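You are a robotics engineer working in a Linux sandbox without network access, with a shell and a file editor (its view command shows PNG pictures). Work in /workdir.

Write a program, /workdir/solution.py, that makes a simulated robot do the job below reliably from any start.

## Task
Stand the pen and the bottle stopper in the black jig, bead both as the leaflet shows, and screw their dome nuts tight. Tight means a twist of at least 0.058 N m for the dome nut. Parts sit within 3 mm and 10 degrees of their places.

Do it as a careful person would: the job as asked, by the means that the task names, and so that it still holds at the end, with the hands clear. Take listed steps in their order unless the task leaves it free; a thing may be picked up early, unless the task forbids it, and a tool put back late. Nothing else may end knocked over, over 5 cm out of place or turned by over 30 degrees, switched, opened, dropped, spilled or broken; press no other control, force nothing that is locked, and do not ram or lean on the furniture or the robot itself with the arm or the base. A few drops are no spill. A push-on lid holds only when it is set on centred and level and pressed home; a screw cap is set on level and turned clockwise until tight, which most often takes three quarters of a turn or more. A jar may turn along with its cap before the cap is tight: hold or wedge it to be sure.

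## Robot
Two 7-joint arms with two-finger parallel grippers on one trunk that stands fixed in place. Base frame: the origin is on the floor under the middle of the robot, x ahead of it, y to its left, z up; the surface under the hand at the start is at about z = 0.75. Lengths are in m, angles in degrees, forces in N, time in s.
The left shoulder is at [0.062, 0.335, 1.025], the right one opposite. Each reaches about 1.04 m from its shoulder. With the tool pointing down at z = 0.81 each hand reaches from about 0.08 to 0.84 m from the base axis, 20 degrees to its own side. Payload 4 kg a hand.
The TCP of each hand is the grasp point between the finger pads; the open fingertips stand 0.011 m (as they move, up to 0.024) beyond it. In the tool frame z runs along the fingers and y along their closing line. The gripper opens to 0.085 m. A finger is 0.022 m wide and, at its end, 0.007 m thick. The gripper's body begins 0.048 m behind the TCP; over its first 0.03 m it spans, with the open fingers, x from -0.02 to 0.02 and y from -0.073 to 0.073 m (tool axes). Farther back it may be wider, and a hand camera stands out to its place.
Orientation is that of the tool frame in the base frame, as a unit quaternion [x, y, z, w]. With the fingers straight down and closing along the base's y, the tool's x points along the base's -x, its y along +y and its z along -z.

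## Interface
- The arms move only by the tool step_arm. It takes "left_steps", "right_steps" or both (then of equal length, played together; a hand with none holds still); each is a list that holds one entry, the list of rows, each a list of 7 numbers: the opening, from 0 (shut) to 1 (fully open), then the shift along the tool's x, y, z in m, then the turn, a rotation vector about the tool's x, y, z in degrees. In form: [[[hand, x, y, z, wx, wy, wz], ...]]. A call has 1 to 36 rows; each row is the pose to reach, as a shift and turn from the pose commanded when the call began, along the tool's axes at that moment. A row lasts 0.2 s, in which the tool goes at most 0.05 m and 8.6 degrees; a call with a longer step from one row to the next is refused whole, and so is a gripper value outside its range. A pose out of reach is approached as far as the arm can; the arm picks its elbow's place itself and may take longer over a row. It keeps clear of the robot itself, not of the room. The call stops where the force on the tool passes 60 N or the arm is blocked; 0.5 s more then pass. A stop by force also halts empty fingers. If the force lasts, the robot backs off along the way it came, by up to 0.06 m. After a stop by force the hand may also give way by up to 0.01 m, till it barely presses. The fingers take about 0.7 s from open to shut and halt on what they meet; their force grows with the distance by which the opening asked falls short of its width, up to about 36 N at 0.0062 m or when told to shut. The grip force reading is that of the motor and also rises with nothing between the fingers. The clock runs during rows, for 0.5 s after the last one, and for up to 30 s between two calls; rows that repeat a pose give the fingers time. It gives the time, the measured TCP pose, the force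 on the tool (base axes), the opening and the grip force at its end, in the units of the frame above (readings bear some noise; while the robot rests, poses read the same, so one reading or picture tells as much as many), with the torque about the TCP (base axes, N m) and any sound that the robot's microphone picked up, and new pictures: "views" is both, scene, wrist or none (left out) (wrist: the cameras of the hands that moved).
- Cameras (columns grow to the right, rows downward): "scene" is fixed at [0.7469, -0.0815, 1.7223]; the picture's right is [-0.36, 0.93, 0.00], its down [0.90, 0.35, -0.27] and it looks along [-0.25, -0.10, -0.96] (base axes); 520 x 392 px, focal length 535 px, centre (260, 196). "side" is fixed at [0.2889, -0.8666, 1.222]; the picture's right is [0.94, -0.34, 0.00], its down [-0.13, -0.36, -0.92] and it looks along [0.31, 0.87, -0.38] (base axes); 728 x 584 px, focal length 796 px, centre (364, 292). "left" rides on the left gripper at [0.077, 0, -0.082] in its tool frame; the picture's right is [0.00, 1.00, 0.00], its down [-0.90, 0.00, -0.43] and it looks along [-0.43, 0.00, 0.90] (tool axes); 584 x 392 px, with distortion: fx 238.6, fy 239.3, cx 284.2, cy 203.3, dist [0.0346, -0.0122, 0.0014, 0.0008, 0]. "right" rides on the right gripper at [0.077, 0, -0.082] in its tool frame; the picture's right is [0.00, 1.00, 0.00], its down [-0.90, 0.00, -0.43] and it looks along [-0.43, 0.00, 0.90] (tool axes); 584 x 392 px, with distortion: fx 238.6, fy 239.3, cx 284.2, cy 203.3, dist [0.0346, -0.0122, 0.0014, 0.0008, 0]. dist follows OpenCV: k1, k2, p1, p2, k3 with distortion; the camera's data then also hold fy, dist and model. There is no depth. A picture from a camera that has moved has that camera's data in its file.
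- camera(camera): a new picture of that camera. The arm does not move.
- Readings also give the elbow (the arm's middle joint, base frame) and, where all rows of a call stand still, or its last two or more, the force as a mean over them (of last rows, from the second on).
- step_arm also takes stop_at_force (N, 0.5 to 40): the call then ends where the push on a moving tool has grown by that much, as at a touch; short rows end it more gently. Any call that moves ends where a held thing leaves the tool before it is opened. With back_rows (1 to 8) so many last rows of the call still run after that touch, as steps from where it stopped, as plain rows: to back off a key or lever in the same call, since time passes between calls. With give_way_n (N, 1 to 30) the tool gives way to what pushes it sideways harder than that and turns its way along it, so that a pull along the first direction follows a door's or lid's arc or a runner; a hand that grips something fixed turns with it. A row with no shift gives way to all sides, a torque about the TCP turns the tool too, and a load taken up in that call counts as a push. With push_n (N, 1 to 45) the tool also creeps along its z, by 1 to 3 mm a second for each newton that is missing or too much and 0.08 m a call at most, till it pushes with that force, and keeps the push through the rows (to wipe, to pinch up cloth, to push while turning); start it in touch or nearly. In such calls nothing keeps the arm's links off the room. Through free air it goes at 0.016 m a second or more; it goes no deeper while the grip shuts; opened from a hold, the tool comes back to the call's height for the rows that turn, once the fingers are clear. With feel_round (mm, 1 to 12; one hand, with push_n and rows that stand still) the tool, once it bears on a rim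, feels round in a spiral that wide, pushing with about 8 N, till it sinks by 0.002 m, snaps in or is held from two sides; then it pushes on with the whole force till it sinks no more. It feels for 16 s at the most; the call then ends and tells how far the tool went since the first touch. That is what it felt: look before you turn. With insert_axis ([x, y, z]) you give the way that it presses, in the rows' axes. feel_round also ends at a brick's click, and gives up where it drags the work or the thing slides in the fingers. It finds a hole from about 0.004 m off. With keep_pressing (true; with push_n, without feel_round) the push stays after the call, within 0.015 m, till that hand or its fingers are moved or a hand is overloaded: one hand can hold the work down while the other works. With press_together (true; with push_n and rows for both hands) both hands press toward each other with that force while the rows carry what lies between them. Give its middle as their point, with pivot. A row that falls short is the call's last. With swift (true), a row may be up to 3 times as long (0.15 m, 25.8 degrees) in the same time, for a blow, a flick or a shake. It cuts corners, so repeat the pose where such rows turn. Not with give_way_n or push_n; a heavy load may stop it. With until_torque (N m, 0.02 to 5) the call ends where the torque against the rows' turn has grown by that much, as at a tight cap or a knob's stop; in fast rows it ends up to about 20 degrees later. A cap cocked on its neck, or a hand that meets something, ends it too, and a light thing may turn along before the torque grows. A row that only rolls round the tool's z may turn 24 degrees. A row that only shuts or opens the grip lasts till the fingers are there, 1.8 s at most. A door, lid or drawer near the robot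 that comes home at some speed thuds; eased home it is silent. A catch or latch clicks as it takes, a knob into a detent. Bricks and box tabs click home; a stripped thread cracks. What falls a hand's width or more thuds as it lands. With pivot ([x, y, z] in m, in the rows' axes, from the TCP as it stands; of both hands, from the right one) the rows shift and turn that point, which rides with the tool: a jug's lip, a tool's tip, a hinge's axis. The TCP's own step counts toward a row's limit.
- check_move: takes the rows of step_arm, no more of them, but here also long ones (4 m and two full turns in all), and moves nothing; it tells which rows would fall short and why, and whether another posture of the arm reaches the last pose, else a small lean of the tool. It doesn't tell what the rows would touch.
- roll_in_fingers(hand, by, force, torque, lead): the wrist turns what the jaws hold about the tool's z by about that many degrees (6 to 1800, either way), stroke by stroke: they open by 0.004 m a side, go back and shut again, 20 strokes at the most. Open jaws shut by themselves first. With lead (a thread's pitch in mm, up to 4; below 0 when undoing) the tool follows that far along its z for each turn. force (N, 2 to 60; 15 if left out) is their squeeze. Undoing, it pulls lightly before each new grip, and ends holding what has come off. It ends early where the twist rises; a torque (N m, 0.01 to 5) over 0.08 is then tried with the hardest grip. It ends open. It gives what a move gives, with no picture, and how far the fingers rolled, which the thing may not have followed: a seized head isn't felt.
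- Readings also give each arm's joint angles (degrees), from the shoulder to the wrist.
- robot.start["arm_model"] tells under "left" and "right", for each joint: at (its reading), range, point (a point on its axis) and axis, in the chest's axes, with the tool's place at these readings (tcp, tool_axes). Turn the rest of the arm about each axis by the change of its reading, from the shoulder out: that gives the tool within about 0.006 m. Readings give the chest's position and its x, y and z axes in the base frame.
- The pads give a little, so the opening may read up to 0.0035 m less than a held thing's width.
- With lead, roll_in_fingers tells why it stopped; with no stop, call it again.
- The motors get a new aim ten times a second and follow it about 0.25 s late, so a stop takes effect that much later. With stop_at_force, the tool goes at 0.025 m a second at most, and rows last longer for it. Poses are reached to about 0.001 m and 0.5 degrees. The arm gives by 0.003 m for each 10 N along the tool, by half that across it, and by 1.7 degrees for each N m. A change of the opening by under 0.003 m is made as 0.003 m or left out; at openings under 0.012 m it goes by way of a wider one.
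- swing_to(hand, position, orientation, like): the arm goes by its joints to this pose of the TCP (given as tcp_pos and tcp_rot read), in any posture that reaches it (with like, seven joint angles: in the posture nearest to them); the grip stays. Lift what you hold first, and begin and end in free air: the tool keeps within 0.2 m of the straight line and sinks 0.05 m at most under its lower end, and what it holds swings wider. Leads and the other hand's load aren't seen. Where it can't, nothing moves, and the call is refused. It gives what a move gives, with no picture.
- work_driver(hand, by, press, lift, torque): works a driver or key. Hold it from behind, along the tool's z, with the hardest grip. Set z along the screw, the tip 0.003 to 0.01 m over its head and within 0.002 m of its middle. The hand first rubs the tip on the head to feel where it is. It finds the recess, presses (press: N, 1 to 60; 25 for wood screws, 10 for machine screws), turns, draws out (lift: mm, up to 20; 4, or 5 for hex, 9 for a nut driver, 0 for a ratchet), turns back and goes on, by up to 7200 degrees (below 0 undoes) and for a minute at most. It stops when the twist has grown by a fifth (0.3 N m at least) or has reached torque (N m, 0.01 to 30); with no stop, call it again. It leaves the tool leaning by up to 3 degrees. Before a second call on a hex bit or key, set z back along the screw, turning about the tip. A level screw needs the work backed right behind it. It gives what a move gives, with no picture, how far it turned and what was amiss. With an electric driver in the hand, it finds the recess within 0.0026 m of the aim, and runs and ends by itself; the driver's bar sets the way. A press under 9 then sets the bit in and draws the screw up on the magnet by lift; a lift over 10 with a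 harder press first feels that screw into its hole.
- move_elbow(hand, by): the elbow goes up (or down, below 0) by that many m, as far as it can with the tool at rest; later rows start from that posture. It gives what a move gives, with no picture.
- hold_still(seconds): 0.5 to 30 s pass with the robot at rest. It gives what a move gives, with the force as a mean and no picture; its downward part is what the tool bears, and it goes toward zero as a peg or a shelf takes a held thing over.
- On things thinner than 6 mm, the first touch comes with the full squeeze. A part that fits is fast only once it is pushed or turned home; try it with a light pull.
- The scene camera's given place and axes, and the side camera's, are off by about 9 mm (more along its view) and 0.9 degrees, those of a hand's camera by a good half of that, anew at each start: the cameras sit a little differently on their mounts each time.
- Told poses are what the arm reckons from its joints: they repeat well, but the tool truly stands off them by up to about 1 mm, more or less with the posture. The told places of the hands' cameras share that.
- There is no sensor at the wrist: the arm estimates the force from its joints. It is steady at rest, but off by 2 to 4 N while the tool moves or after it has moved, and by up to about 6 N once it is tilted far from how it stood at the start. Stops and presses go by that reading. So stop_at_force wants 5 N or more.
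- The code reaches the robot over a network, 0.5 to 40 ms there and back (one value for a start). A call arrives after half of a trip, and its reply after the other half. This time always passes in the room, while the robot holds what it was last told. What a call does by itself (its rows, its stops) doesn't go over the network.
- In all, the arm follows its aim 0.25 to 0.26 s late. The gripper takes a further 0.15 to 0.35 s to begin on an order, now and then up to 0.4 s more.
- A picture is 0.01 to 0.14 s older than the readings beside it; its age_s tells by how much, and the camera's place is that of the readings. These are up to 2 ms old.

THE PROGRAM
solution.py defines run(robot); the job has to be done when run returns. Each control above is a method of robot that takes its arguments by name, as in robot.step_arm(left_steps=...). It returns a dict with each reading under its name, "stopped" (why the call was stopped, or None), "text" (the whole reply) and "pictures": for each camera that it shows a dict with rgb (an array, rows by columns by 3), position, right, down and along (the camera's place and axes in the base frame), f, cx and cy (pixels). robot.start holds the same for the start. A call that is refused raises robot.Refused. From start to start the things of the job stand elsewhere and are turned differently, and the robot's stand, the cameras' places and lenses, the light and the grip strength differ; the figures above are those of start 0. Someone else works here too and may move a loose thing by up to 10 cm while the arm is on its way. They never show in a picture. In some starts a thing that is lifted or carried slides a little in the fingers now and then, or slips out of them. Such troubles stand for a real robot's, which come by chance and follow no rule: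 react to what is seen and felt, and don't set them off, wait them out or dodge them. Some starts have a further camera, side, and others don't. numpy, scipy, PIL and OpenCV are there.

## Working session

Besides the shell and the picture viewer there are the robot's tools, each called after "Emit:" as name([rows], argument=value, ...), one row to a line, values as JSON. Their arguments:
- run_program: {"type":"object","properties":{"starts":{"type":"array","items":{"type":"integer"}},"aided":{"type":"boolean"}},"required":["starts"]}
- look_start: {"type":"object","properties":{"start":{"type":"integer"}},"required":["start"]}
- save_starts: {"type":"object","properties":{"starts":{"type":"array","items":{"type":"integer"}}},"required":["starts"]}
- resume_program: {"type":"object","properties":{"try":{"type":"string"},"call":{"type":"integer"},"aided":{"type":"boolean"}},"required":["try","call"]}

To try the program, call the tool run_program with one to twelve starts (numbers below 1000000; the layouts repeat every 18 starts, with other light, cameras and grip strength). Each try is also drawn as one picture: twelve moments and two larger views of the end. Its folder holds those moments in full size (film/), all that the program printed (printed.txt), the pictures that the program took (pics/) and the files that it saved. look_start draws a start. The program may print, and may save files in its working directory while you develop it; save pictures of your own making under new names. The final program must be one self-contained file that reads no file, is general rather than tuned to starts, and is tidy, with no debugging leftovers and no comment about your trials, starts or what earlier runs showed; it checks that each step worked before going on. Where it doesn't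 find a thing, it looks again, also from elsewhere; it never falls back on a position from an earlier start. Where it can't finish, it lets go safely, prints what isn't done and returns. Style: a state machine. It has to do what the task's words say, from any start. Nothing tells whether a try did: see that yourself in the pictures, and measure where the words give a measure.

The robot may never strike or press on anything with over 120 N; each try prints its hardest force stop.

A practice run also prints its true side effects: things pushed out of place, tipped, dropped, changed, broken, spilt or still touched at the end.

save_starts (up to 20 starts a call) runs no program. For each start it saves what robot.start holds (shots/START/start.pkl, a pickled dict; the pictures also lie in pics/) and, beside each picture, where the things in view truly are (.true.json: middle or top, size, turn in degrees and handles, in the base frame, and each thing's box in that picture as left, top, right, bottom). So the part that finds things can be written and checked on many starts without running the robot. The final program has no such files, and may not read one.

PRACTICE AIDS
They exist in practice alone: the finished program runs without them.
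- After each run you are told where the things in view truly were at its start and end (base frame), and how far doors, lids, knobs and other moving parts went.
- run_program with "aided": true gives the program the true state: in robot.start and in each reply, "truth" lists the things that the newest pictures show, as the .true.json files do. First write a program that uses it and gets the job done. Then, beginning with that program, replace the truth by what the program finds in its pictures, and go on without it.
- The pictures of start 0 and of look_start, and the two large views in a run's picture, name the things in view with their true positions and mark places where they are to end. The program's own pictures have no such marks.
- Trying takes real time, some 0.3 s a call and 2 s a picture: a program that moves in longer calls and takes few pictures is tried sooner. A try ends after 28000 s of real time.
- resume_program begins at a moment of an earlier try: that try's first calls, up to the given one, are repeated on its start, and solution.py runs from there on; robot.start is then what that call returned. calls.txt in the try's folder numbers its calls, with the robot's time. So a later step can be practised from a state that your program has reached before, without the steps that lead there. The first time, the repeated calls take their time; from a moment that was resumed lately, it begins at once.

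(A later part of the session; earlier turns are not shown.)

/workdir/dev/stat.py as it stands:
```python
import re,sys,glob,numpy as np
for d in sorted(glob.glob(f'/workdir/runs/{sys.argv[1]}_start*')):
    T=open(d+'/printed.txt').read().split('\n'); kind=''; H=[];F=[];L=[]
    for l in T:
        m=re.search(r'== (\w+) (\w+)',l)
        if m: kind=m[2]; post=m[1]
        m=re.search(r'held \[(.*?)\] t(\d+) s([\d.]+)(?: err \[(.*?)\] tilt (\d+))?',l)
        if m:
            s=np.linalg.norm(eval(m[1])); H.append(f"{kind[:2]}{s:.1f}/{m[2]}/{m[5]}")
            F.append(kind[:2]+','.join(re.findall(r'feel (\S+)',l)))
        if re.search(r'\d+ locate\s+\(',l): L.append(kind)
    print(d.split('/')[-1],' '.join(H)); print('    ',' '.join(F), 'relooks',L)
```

```bash
cd /workdir; for s in 0 1 3 6 7 9 10 14 15 16; do echo "=== $s"; grep -v '^$' runs/021_start$s/printed.txt | grep -E "^[a-z]+: |!|recover|tighten" | grep -v "went since" | cut -c1-260 | head -14; done; python dev/stat.py 021
```

```text
=== 0
pick: something is in the way of the fingers at the pen
39 91 recover   (0s)
   ! 340 614.8 heard: thud
tighten: the nut isn't on the pen
341 643 tighten  reg [0.6, -0.7, 1.2] s1.5 | feel f0.0 | post tip [-0.4, 1.8] s1.9 err [2.2, 0.5, -0.0] tilt 1 | post tip [-0.2, 1.1] s2.3 err [2.3, -0.1, -0.0] tilt 1 | post tip [-0.4, 1.8] s1.9 err [2.2, 0.5, -0.0] tilt 1 (1s)
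357 643 recover   (0s)
   ! 381 684.4 heard: thud
tighten: the nut isn't on the pen
382 712 tighten  reg [0.4, -0.9, 1.2] s1.2 | feel f-0.9 | post tip [-0.0, 1.6] s1.8 err [2.2, 0.6, -0.0] tilt 1 | post tip [-0.2, 0.8] s2.2 err [2.0, -0.3, -0.0] tilt 1 | post tip [-0.0, 1.6] s1.8 err [2.2, 0.6, -0.0] tilt 1 (1s)
396 712 recover   (0s)
choose: there is no way to take the nut
=== 1
322 841 tighten  reg [-0.7, 0.4, -0.7] s1.8 | feel f-0.1 | post tip [0.9, 1.5] s2.2 err [1.1, -0.5, -0.0] tilt 1 | post tip [-1.6, 0.6] s1.7 err [-1.2, -1.3, -0.0] tilt 1 | post tip [0.9, 1.5] s2.2 err [1.1, -0.5, -0.0] tilt 1 | roll 910.0 | roll 890.0 | roll 
368 1116 tighten  reg [0.2, -0.6, 0.6] s1.5 | feel f0.4 | post tip [-1.4, -0.9] s2.9 err [0.1, -0.6, -0.0] tilt 0 | post tip [-3.4, -0.8] s2.4 err [-1.5, -0.3, -0.0] tilt 0 | post tip [-1.4, -0.9] s2.9 err [0.1, -0.6, -0.0] tilt 0 | roll 1030.0 | roll 920.0 | 
=== 3
326 829 tighten  reg [-1.4, -2.0, -0.4] s1.5 | feel f-0.1 | post tip [2.8, -0.6] s1.9 err [-1.3, -3.1, -0.0] tilt 1 | post tip [2.7, 2.8] s1.3 err [-1.5, -0.1, -0.0] tilt 1 | post tip [2.8, -0.6] s1.9 err [-1.3, -3.1, -0.0] tilt 1 | roll 870.0 | roll 910.0 | r
choose: no nut is to be seen
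355 829 recover   (0s)
383 1122 tighten  reg [0.2, -0.0, 0.3] s2.0 | feel f-0.4 | post tip [-0.7, -1.4] s1.5 err [-0.1, -0.5, -0.0] tilt 0 | post tip [0.6, -2.5] s1.3 err [1.3, -1.3, -0.0] tilt 0 | post tip [-0.7, -1.4] s1.5 err [-0.1, -0.5, -0.0] tilt 0 | roll 870.0 | roll 910.0 | 
=== 6
331 848 tighten  reg [0.4, -1.0, 0.1] s1.9 | feel f-0.4 | post tip [0.8, 1.0] s2.6 err [1.1, -0.1, -0.0] tilt 0 | post tip [0.8, 2.7] s2.0 err [1.2, 1.6, -0.0] tilt 0 | post tip [0.8, 1.0] s2.6 err [1.1, -0.1, -0.0] tilt 0 | roll 890.0 | roll 890.0 | roll 373.
381 1141 tighten  reg [0.2, -0.3, 0.4] s2.0 | feel f0.0 | post tip [1.7, -1.1] s2.5 err [-0.5, -0.7, -0.0] tilt 1 | post tip [-0.7, 0.2] s1.9 err [-2.0, 1.1, -0.0] tilt 1 | post tip [1.7, -1.1] s2.5 err [-0.5, -0.7, -0.0] tilt 1 | roll 870.0 | roll 920.0 | rol
=== 7
314 832 tighten  reg [-0.6, -0.7, -0.3] s1.6 | feel f-0.9 | post tip [1.7, -1.4] s1.8 err [0.7, 0.1, -0.0] tilt 1 | post tip [3.0, -0.6] s1.3 err [2.3, 1.0, -0.0] tilt 1 | post tip [1.7, -1.4] s1.8 err [0.7, 0.1, -0.0] tilt 1 | roll 870.0 | roll 920.0 | roll 3
360 1116 tighten  reg [-0.0, -0.3, 0.1] s2.1 | feel f-0.8 | post tip [0.1, -0.7] s1.9 err [0.2, 0.6, -0.0] tilt 0 | post tip [1.2, -1.4] s1.7 err [1.3, 0.1, -0.0] tilt 0 | post tip [0.1, -0.7] s1.9 err [0.2, 0.6, -0.0] tilt 0 | roll 900.0 | roll 900.0 | roll 3
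=== 9
322 828 tighten  reg [-0.4, 0.2, -0.5] s1.9 | feel f-1.3 | post tip [2.4, -1.6] s2.4 err [0.2, -0.5, -0.0] tilt 1 | post tip [3.0, 0.7] s1.7 err [0.7, 1.6, -0.0] tilt 1 | post tip [2.4, -1.6] s2.4 err [0.2, -0.5, -0.0] tilt 1 | roll 870.0 | roll 920.0 | roll 3
370 1104 tighten  reg [-0.2, -0.3, -0.2] s2.4 | feel f0.3 | post tip [-0.1, 0.5] s2.4 err [-1.1, 0.8, -0.0] tilt 0 | post tip [-2.2, 0.3] s2.0 err [-2.8, 0.8, -0.0] tilt 0 | post tip [-0.1, 0.5] s2.4 err [-1.1, 0.8, -0.0] tilt 0 | roll 910.0 | roll 900.0 | rol
=== 10
315 821 tighten  reg [-0.8, 0.1, -1.1] s1.5 | feel f-0.1 | post tip [2.4, 1.6] s2.5 err [-0.5, 0.2, -0.0] tilt 0 | post tip [4.2, 1.7] s1.9 err [1.4, 0.0, -0.0] tilt 0 | post tip [2.4, 1.6] s2.5 err [-0.5, 0.2, -0.0] tilt 0 | roll 910.0 | roll 890.0 | roll 373
360 1097 tighten  reg [-1.1, -1.2, -0.9] s2.1 | feel f-1.3 | post tip [1.1, -0.7] s2.0 err [-1.7, 0.2, -0.0] tilt 0 | post tip [-0.3, -1.4] s1.7 err [-3.3, -0.3, -0.0] tilt 0 | post tip [1.1, -0.7] s2.0 err [-1.7, 0.2, -0.0] tilt 0 | roll 1030.0 | roll 920.0 |
=== 14
locate: the pen isn't where it was
61 152 recover   (0s)
351 916 tighten  reg [-1.5, -1.6, -0.3] s1.3 | feel f-0.2 | post tip [2.9, -1.1] s2.5 err [-1.1, -0.3, -0.0] tilt 1 | post tip [2.2, 1.4] s1.7 err [-1.8, 2.1, -0.0] tilt 1 | post tip [2.9, -1.1] s2.5 err [-1.1, -0.3, -0.0] tilt 1 | roll 870.0 | roll 920.0 | ro
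398 1200 tighten  reg [0.4, 1.4, 0.2] s2.1 | feel f0.3 | post tip [-1.7, 0.9] s2.3 err [-0.7, 0.8, -0.0] tilt 1 | post tip [-3.9, 1.6] s1.9 err [-2.0, 1.8, -0.0] tilt 1 | post tip [-1.7, 0.9] s2.3 err [-0.7, 0.8, -0.0] tilt 1 | roll 900.0 | roll 900.0 | roll 3
=== 15
319 836 tighten  reg [-0.5, -1.0, 0.1] s2.1 | feel f-0.5 | post tip [-0.1, 0.6] s2.6 err [0.2, -0.1, -0.0] tilt 0 | post tip [-2.2, 1.4] s1.9 err [-1.6, 0.9, -0.0] tilt 0 | post tip [-0.1, 0.6] s2.6 err [0.2, -0.1, -0.0] tilt 0 | roll 870.0 | roll 910.0 | roll
368 1122 tighten  reg [-0.1, -1.1, 0.4] s2.1 | feel f-0.7 | post tip [0.1, -1.4] s2.6 err [-0.6, 0.1, -0.0] tilt 1 | post tip [1.0, -1.4] s2.0 err [0.4, 0.2, -0.0] tilt 1 | post tip [0.1, -1.4] s2.6 err [-0.6, 0.1, -0.0] tilt 1 | roll 870.0 | roll 910.0 | roll
=== 16
314 808 tighten  reg [-0.1, 0.5, -0.5] s2.0 | feel f0.7 | post tip [2.6, -2.5] s2.4 err [0.4, -2.1, -0.0] tilt 1 | post tip [0.3, -3.7] s1.9 err [-1.8, -3.3, -0.0] tilt 1 | post tip [2.6, -2.5] s2.4 err [0.4, -2.1, -0.0] tilt 1 | roll 870.0 | roll 920.0 | roll
choose: no nut is to be seen
342 808 recover   (0s)
362 1077 tighten  reg [0.1, -1.3, 0.4] s2.0 | feel f0.0 | post tip [-0.1, 1.2] s2.6 err [0.1, -1.6, -0.0] tilt 0 | post tip [-2.4, 0.8] s2.2 err [-2.0, -1.8, -0.0] tilt 0 | post tip [-0.1, 1.2] s2.6 err [0.1, -1.6, -0.0] tilt 0 | roll 900.0 | roll 900.0 | roll
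021_start0 pi1.5/0/1 si0.9/8/1 go0.9/12/0 te0.8/0/1 wh0.2/0/0 go0.3/12/1 go0.5/12/1 bl0.1/0/0 pu0.2/0/0 go0.9/12/0 si0.1/12/1 ye1.0/0/1 nu0.2/20/0 nu0.7/8/0
     pif0.2,T5.6 sif-0.2,T5.4 gof0.0,T4.9 tef-0.5,T6.1 whf0.1,T4.3 gof0.2,T6.4 gof0.0,T4.5 blf0.3,T6.0 puf-0.6,T4.7 gof0.1,T6.0 sif0.4,T5.7 yef-0.0,T6.7 nuT3.7 nuT3.9 relooks []
021_start1 pi0.3/0/0 si0.4/8/1 go0.9/12/0 te0.2/4/1 wh0.2/0/0 go0.3/12/1 go0.6/12/1 bl0.9/4/2 pu0.1/0/1 go0.3/12/0 si1.3/12/0 ye0.4/0/0 nu0.1/4/1 nu0.3/0/1
     pif0.3,T4.9 sif0.1,T5.8 gof0.2,T4.6 tef-0.6,T4.9 whf-0.0,T5.1 gof-0.9,T6.0 gof0.6,T4.8 blf0.6,T5.2 puf0.4,T6.0 gof0.5,T6.5 sif-0.4,T5.2 yef0.6,T6.5 nuT2.3 nuT3.4 relooks ['silver']
021_start10 pi0.2/0/0 si0.3/12/0 go0.7/12/0 te0.6/4/0 wh0.7/8/1 go0.4/12/1 go0.6/8/0 bl1.0/8/1 pu0.1/0/0 go0.2/12/1 si0.2/12/0 ye0.3/0/0 nu0.2/20/0 nu0.5/8/0
     pif0.6,T4.6 sif-0.1,T5.7 gof0.1,T4.6 tef-0.3,T5.8 whf0.6,T4.4 gof-0.5,T6.0 gof-1.1,T4.2 blf0.1,T5.8 puf1.0,T5.0 gof0.1,T5.7 sif-0.2,T4.4 yef-0.3,T5.3 nuT2.8 nuT3.5 relooks ['silver']
021_start14 pi0.0/0/0 si0.4/12/0 go0.5/12/1 te0.1/0/0 wh1.1/4/0 go0.9/12/0 go0.1/12/0 bl0.2/0/0 pu0.5/0/0 go1.1/16/0 si0.2/12/2 ye0.2/0/0 nu0.5/8/0 nu0.3/4/0
     pif0.4,T4.8 sif0.1,T5.4 gof-0.3,T4.6 tef0.1,T5.6 whf0.2,T4.7 gof-0.4,T5.5 gof-0.1,T4.4 blf0.0,T6.4 puf0.2,T5.0 gof-0.3,T6.9 sif0.1,T4.4 yef-0.4,T5.9 nuT2.5 nuT4.0 relooks ['silver', 'nut']
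021_start15 pi0.7/0/0 si1.1/12/0 go0.8/12/1 te0.2/4/1 wh0.9/0/0 go1.1/12/0 go0.6/12/2 bl0.0/0/1 pu0.5/0/0 go0.2/12/0 si0.1/12/0 ye0.3/0/1 nu0.1/20/0 nu1.1/20/0
     pif-0.6,T4.7 sif-0.9,T5.7 gof-0.3,T5.5 tef0.4,T5.4 whf-0.5,T4.1 gof0.1,T6.6 gof0.3,T6.0 blf0.1,T5.9 puf0.6,T4.5 gof-0.2,T6.5 sif-0.6,T4.5 yef-0.1,T6.1 nuT2.1 nuT4.3 relooks []
021_start16 pi0.1/0/0 si0.3/12/1 go0.5/12/0 te0.1/0/0 wh0.7/0/1 go0.6/12/0 go0.3/12/0 bl0.5/0/0 pu0.5/4/0 go0.3/12/0 si0.5/8/1 ye0.2/0/0 nu1.1/8/0 nu0.5/16/0
     pif0.2,T4.8 sif-0.0,T6.3 gof0.4,T4.7 tef0.2,T6.4 whf-0.4,T5.2 gof0.1,T5.3 gof-0.7,T4.7 blf-0.5,T6.2 puf-0.7,T4.5 gof-0.3,T6.2 sif-0.4,T5.1 yef-0.3,T6.1 nuT2.9 nuT3.8 relooks []
021_start3 pi0.1/0/0 si0.5/12/0 go0.8/12/0 te1.4/4/1 wh0.1/0/1 go0.4/12/0 go0.2/12/2 bl0.2/0/0 pu0.4/4/0 go0.7/12/0 si0.3/8/0 ye0.4/0/0 nu0.2/8/0 nu0.6/16/0
     pif-0.9,T4.7 sif-0.8,T5.4 gof0.1,T4.7 tef0.3,T5.3 whf-0.5,T4.4 gof-0.0,T6.3 gof-0.2,T4.4 blf0.2,T6.5 puf0.1,T4.2 gof-0.8,T6.4 sif0.1,T4.5 yef0.7,T5.3 nuT1.8 nuT3.8 relooks []
021_start6 pi1.0/0/0 si0.2/8/1 go0.3/12/1 te0.3/4/0 wh0.3/0/0 go0.2/12/1 go0.2/12/0 bl0.6/0/1 pu0.1/0/0 go0.6/12/2 si0.8/12/1 ye0.1/0/0 nu0.9/20/0 nu0.6/4/0
     pif0.2,T5.5 sif0.5,T5.7 gof-0.2,T4.9 tef-0.8,T6.3 whf0.4,T5.0 gof0.2,T6.6 gof0.1,T4.7 blf-0.5,T5.8 puf0.3,T5.0 gof0.2,T6.1 sif-0.1,T5.5 yef-0.2,T5.3 nuT2.9 nuT4.1 relooks []
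021_start7 pi0.2/0/0 si0.2/8/0 go0.3/12/0 te0.2/0/0 wh0.5/0/0 go0.6/12/0 go0.6/12/1 bl0.5/0/0 pu0.4/0/0 go0.3/0/1 si0.6/8/1 ye1.1/0/1 nu0.8/16/0 nu0.3/4/1
     pif-0.1,T4.5 sif-0.4,T5.5 gof-0.6,T5.3 tef-0.5,T6.0 whf0.0,T4.8 gof0.1,T6.9 gof-1.0,T5.0 blf-0.3,T6.6 puf-0.2,T5.2 gof-0.1,T6.6 sif-0.1,T5.5 yef0.4,T6.6 nuT3.0 nuT4.6 relooks []
021_start9 pi0.2/0/0 si0.4/12/0 go0.1/12/0 te0.2/0/1 wh1.4/8/3 go0.2/12/0 go0.2/12/0 bl0.9/4/0 pu1.0/0/0 go0.5/12/0 si0.1/16/0 ye0.1/0/0 nu0.3/16/1 nu0.1/8/0
     pif-0.1,T4.6 sif0.4,T6.0 gof0.2,T4.4 tef-0.1,T6.3 whf-0.5,T3.7 gof-0.2,T6.4 gof0.4,T4.5 blf0.1,T7.3 puf-0.7,T5.0 gof0.1,T5.9 sif-0.1,T5.3 yef0.2,T5.9 nuT2.3 nuT3.2 relooks ['silver', 'silver']
```

```bash
cd /workdir; grep -v '^$' runs/021_start0/printed.txt | tail -42 | cut -c1-260
```

```text
232 445 choose == stopper blue left [617.0, 65.0, 783.0]  (1s)
232 452 locate s2.8 err [-0.7, -0.2, 0.0] tilt 0  (1s)
235 462 pick w 0.0157 feel f-0.2 (0s)
240 476 thread  post tip [1.5, 0.3] s2.5 err [0.4, 0.2, -0.0] tilt 1 | held [-0.1, 0.0, -0.1] t0 s2.1 err [-0.7, -0.2, -0.3] tilt 0 | feel f0.3 | feel T6.0 (0s)
250 476 choose == pen purple left [642.0, 120.0, 784.0]  (1s)
250 479 locate s2.6 err [-1.0, -0.4, 0.5] tilt 0  (1s)
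252 488 pick w 0.0176 feel f-0.0 (0s)
257 503 thread  post tip [-0.8, -1.0] s2.4 err [-0.0, -1.1, -0.0] tilt 0 | held [-0.1, -0.1, -0.1] t0 s2.8 err [-0.4, -0.2, 0.2] tilt 0 | feel f-0.6 | feel T4.7 (0s)
268 503 choose == stopper gold left [665.0, 66.0, 780.0]  (1s)
268 506 locate s3.3 err [-0.6, -0.2, 0.0] tilt 0  (1s)
270 515 pick w 0.0128 feel f-0.0 (0s)
275 529 thread  post tip [2.0, -0.4] s2.4 err [0.5, -0.2, -0.0] tilt 1 | held [0.7, 0.0, 0.6] t12 s3.1 err [-0.2, 0.3, -0.2] tilt 0 | feel f0.1 | feel T6.0 (0s)
286 529 choose == pen silver left [570.0, 65.0, 780.0]  (1s)
286 533 locate s2.8 err [-0.3, -0.2, 0.0] tilt 0  (1s)
288 542 pick w 0.0131 feel f0.7 (0s)
293 556 thread  post tip [-0.6, -1.3] s2.5 err [0.1, -1.3, -0.0] tilt 0 | held [0.0, 0.1, 0.0] t12 s2.7 err [-0.5, -0.6, 1.0] tilt 1 | feel f0.4 | feel T5.7 (0s)
304 556 choose == stopper yellow right [618.0, -205.0, 784.0]  (1s)
304 567 locate s3.6 err [-0.2, 0.3, 0.5] tilt 0  (2s)
309 576 pick w 0.0184 feel f0.1 (0s)
314 590 thread  post tip [3.0, -1.6] s2.8 err [1.0, -1.0, -1.0] tilt 2 | held [-0.8, 0.0, -0.6] t0 s3.5 err [-0.4, 0.0, 0.1] tilt 1 | feel f-0.0 | feel T6.7 (0s)
325 590 choose == pen nut left [546.0, 120.0, 784.0]  (1s)
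325 597 locate s2.7 err [-0.9, 0.3, 0.5] tilt 0  (1s)
328 606 pick w 0.0147 feel f-0.2 (0s)
   ! 340 614.8 heard: thud
333 616 thread  post tip [0.8, -1.3] s2.3 err [-0.2, -1.2, -0.0] tilt 1 | held [-0.2, -0.1, -0.1] t20 s2.5 err [-0.6, -0.0, -0.4] tilt 0 | feel T3.7 (0s)
341 616 choose   (0s)
tighten: the nut isn't on the pen
341 643 tighten  reg [0.6, -0.7, 1.2] s1.5 | feel f0.0 | post tip [-0.4, 1.8] s1.9 err [2.2, 0.5, -0.0] tilt 1 | post tip [-0.2, 1.1] s2.3 err [2.3, -0.1, -0.0] tilt 1 | post tip [-0.4, 1.8] s1.9 err [2.2, 0.5, -0.0] tilt 1 (1s)
357 643 recover   (0s)
357 662 survey nut:2.3(2) nut:2.1(3) jig [1.1, 0.0] 1.9 s1.6 (1s)
367 662 choose == pen nut right [667.0, -207.0, 784.0]  (1s)
367 666 locate s2.5 err [0.8, 0.1, 0.5] tilt 0  (1s)
369 675 pick w 0.0147 feel f-0.0 (0s)
   ! 381 684.4 heard: thud
374 685 thread  post tip [0.0, 0.7] s2.7 err [0.6, -0.9, -0.0] tilt 1 | held [-0.6, 0.0, -0.4] t8 s3.1 err [0.3, 0.8, 0.5] tilt 0 | feel T3.9 (0s)
382 685 choose   (0s)
tighten: the nut isn't on the pen
382 712 tighten  reg [0.4, -0.9, 1.2] s1.2 | feel f-0.9 | post tip [-0.0, 1.6] s1.8 err [2.2, 0.6, -0.0] tilt 1 | post tip [-0.2, 0.8] s2.2 err [2.0, -0.3, -0.0] tilt 1 | post tip [-0.0, 1.6] s1.8 err [2.2, 0.6, -0.0] tilt 1 (1s)
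396 712 recover   (0s)
396 744 survey nut:2.4(2) jig [-1.4, -0.8] 3.6 s1.8 (2s)
choose: there is no way to take the nut
409 744 choose   (0s)
```

```bash
cd /workdir && ls && wc -l src/*.py solution.py && cat dev/build.sh && cat dev/wrap.py
```

```text
__pycache__
dev
pics
runs
shots
solution.py
src
src_old
start0
v
   289 src/a_base.py
   333 src/b_arm.py
   510 src/c_vision.py
   595 src/d_job.py
  1827 solution.py
  3554 total
#!/bin/bash
# build.sh final | dev [extra python lines]
cd /workdir
cat src/a_base.py src/b_arm.py src/c_vision.py src/d_job.py > solution.py
if [ "$1" = dev ]; then cat dev/wrap.py >> solution.py; shift; for l in "$@"; do echo "$l" >> solution.py; done; fi
python -m py_compile solution.py && wc -l solution.py


# ================= development wrapper
import pickle, time, sys, os
np.set_printoptions(suppress=True, linewidth=200)
def mm(v, n=1): return (np.asarray(v, float) * 1000).round(n).tolist()
class Spy:
    def __init__(s, robot):
        s.r = robot; s.start = robot.start; s.Refused = robot.Refused; s.n = 0; s.truth = robot.start.get('truth') or []; s.calls = []; s.views = []; s.state = ''; s.job = None; s.marks = []
    def __getattr__(s, c):
        def f(**a):
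            s.n += 1
            try: r = getattr(s.r, c)(**a)
            except s.Refused as e: print('   ! refused', s.n, c, str(e)[:100]); raise
            if r.get('truth'): s.truth = r['truth']
            s.calls.append((s.n, s.state, c, a, {k: v for k, v in r.items() if k not in ('pictures', 'arm_model')}))
            x = ' | '.join(l for l in r['text'].split('\n') if l and not l.startswith(('clock', 'left_', 'right_', 'chest', 'left joints', 'right joints')))
            x = __import__('re').sub(r'stops so far: \d+(, the hardest at \d+ N)?( \| )?', '', x)
            if c != 'camera' and x and 'changed by as much' not in x and 'fingers rolled' not in x: print('   !', s.n, r.get('clock'), x[:170])
            if 'fingers rolled' in x: NOTES.append('roll ' + x.split('fingers rolled: ')[1].split()[0] + '!' * ('twist' in x))
            if c == 'camera':
                j = s.job; arm = [m for m in j.arms if m.name == a['camera']]; p = dict(r['pictures'][a['camera']])
                p['rgb'] = cv2.imencode('.png', p['rgb'])[1]
                s.views.append(dict(n=s.n, state=s.state, cam=a['camera'], pic=p, truth=r.get('truth'), mount=arm and (arm[0].mount.p, arm[0].mount.R), snap=snap(j),
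                                    read={k: v for k, v in j.link.readings.items() if k not in ('pictures', 'arm_model', 'truth')}))
            return r
        return f
    def near(s, kind, p):
        c = [t for t in s.truth if kind in t['name'].split()]
        return min(c, key=lambda t: np.linalg.norm(np.array(t['centre']) - p), default=None)
    def err(s, th):
        t = s.near(th.kind, th.middle)
        return '' if t is None else f"err {mm(th.middle - t['centre'])} tilt {t['tilt']}"
def plain(o):
    if isinstance(o, Arm): return ('#Arm', o.name)
    if isinstance(o, (Pose, Thing, Post, Bench, Grasp)): return ('#' + type(o).__name__, {k: plain(v) for k, v in o.__dict__.items()})
    if isinstance(o, dict): return {k: plain(v) for k, v in o.items()}
    if isinstance(o, list): return [plain(v) for v in o]
    return o
def unplain(o, job):
    if isinstance(o, tuple) and o and isinstance(o[0], str) and o[0][0] == '#':
        if o[0] == '#Arm': return [a for a in job.arms if a.name == o[1]][0]
        c = globals()[o[0][1:]]; x = Bench() if c is Bench else object.__new__(c); x.__dict__.update({k: unplain(v, job) for k, v in o[1].items()}); return x
    if isinstance(o, dict): return {k: unplain(v, job) for k, v in o.items()}
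    if isinstance(o, list): return [unplain(v, job) for v in o]
    return o
def snap(j):
    return dict(bench=plain(j.bench), post=j.post and j.post.name, arms=[(plain(a.mount), a.opening) for a in j.arms],
                rest={k: plain(v) for k, v in j.__dict__.items() if k not in ('link', 'bench', 'arms', 'post', 'troubles')}, troubles=dict(j.troubles))
def restore(j, d):
    j.bench.__dict__.update(unplain(d['bench'], j).__dict__); j.post = j.bench.posts.get(d['post']); j.troubles = Counter(d['troubles'])
    for a, (m, o) in zip(j.arms, d['arms']): a.mount, a.opening = unplain(m, j), o
    j.__dict__.update({k: unplain(v, j) for k, v in d['rest'].items()})
NOTES = []
def watch(name, show):
    f = globals()[name]
    def g(*a, **k):
        r = f(*a, **k)
        try:
            x = show(r, *a, **k)
            if x: NOTES.append(x)
        except Exception as e: NOTES.append(f'{name}?{e!r}')
        return r
    globals()[name] = g
def run(robot):
    spy = Spy(robot); job = spy.job = Job(spy); state = State.ORIENT
    watch('find_tray', lambda r, v: f'tray {mm(r[0].p[:2],0)} {bearing(r[0].R[:,0]):.1f} s{r[1]:.1f}')
    watch('calibrate', lambda r, *a: f'cal {mm(r[0].p)} {rotvec(r[0].R).round(2).tolist()} n{r[1]}')
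    watch('find_jig', lambda r, v, b, *a, **k: f'jig {mm((r[0].p - (b.jig.p if b.jig else 0))[:2])} {bearing(r[0].R[:,0]):.1f} s{r[1]:.1f}')
    watch('registered', lambda r, v, b: f'reg {mm(r[0].told.p - v.told.p)} s{r[1]:.1f}')
    watch('find_post', lambda r, v, p: f'post tip {mm((r.base + r.axis * r.shape.length - p.place)[:2])} s{r.score:.1f} {spy.err(r)}')
    watch('find_held', lambda r, v, t: f'held {mm(r.middle - t.middle)} t{angle_between(r.axis, t.axis):.0f} s{r.score:.1f} {spy.err(r.outside(v[-1].hand))}')
    watch('refine_long', lambda r, v, t, *a: spy.state != 'survey' and f'long {mm(barrel(r) - barrel(t))} t{angle_between(r.axis, t.axis):.1f} s{r.score:.1f} {spy.err(r)}')
    watch('proudness', lambda r, *a: f'proud {r * 1000:.1f}')
    feel = Arm.feel
    def felt(arm, pose, force=6):
        r = feel(arm, pose, force); NOTES.append(f'feel {"T" if r else "f"}{(arm.pose.p[2] - pose.p[2]) * 1000:.1f}'); return r
    Arm.feel = felt
    base = 0
    if RESUME:
        m = [m for m in pickle.load(open(f'/workdir/runs/{RESUME[0]}/log.pkl', 'rb'))['marks'] if m[0] == RESUME[1]][-1]
        restore(job, m[2]); state = State(m[1]); spy.n = base = m[0]
    def save(): pickle.dump(dict(views=spy.views, calls=spy.calls, marks=spy.marks), open('log.pkl', 'wb'))
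    try:
        while state is not State.DONE:
            spy.state = state.value; n = spy.n; t = time.process_time(); spy.marks.append((n, state.value, snap(job)))
            new = job.advance(state); x = ''
            if state is State.SURVEY: x = ' '.join(f"{t.kind[:4]}{'' if t.upright else '~'}:{t.score:.1f}" + (f"({np.linalg.norm(t.middle - spy.near(t.kind, t.middle)['centre']) * 1000:.0f})" if spy.near(t.kind, t.middle) else '') for t in job.bench.loose)
            if state is State.CHOOSE and new is State.LOCATE: x = f'== {job.post.name} {job.grasp.held.kind} {job.grasp.arm.name} {mm(job.grasp.thing.middle, 0)}'
            if state is State.LOCATE and new is State.PICK: x = f's{job.grasp.held.score:.1f} {spy.err(job.grasp.thing)}'
            if state is State.PICK: x = f'w {job.grasp.arm.width}'
            print(n, round(job.link.readings['clock']), state.value, x, ' | '.join(NOTES), f'({time.process_time() - t:.0f}s)'); NOTES.clear(); sys.stdout.flush()
            state = new
            if STOP(job, state): break
    finally:
        save(); sys.stdout.write('\n' * QUIET)
RESUME = None; QUIET = 0
STOP = lambda job, state: False
```

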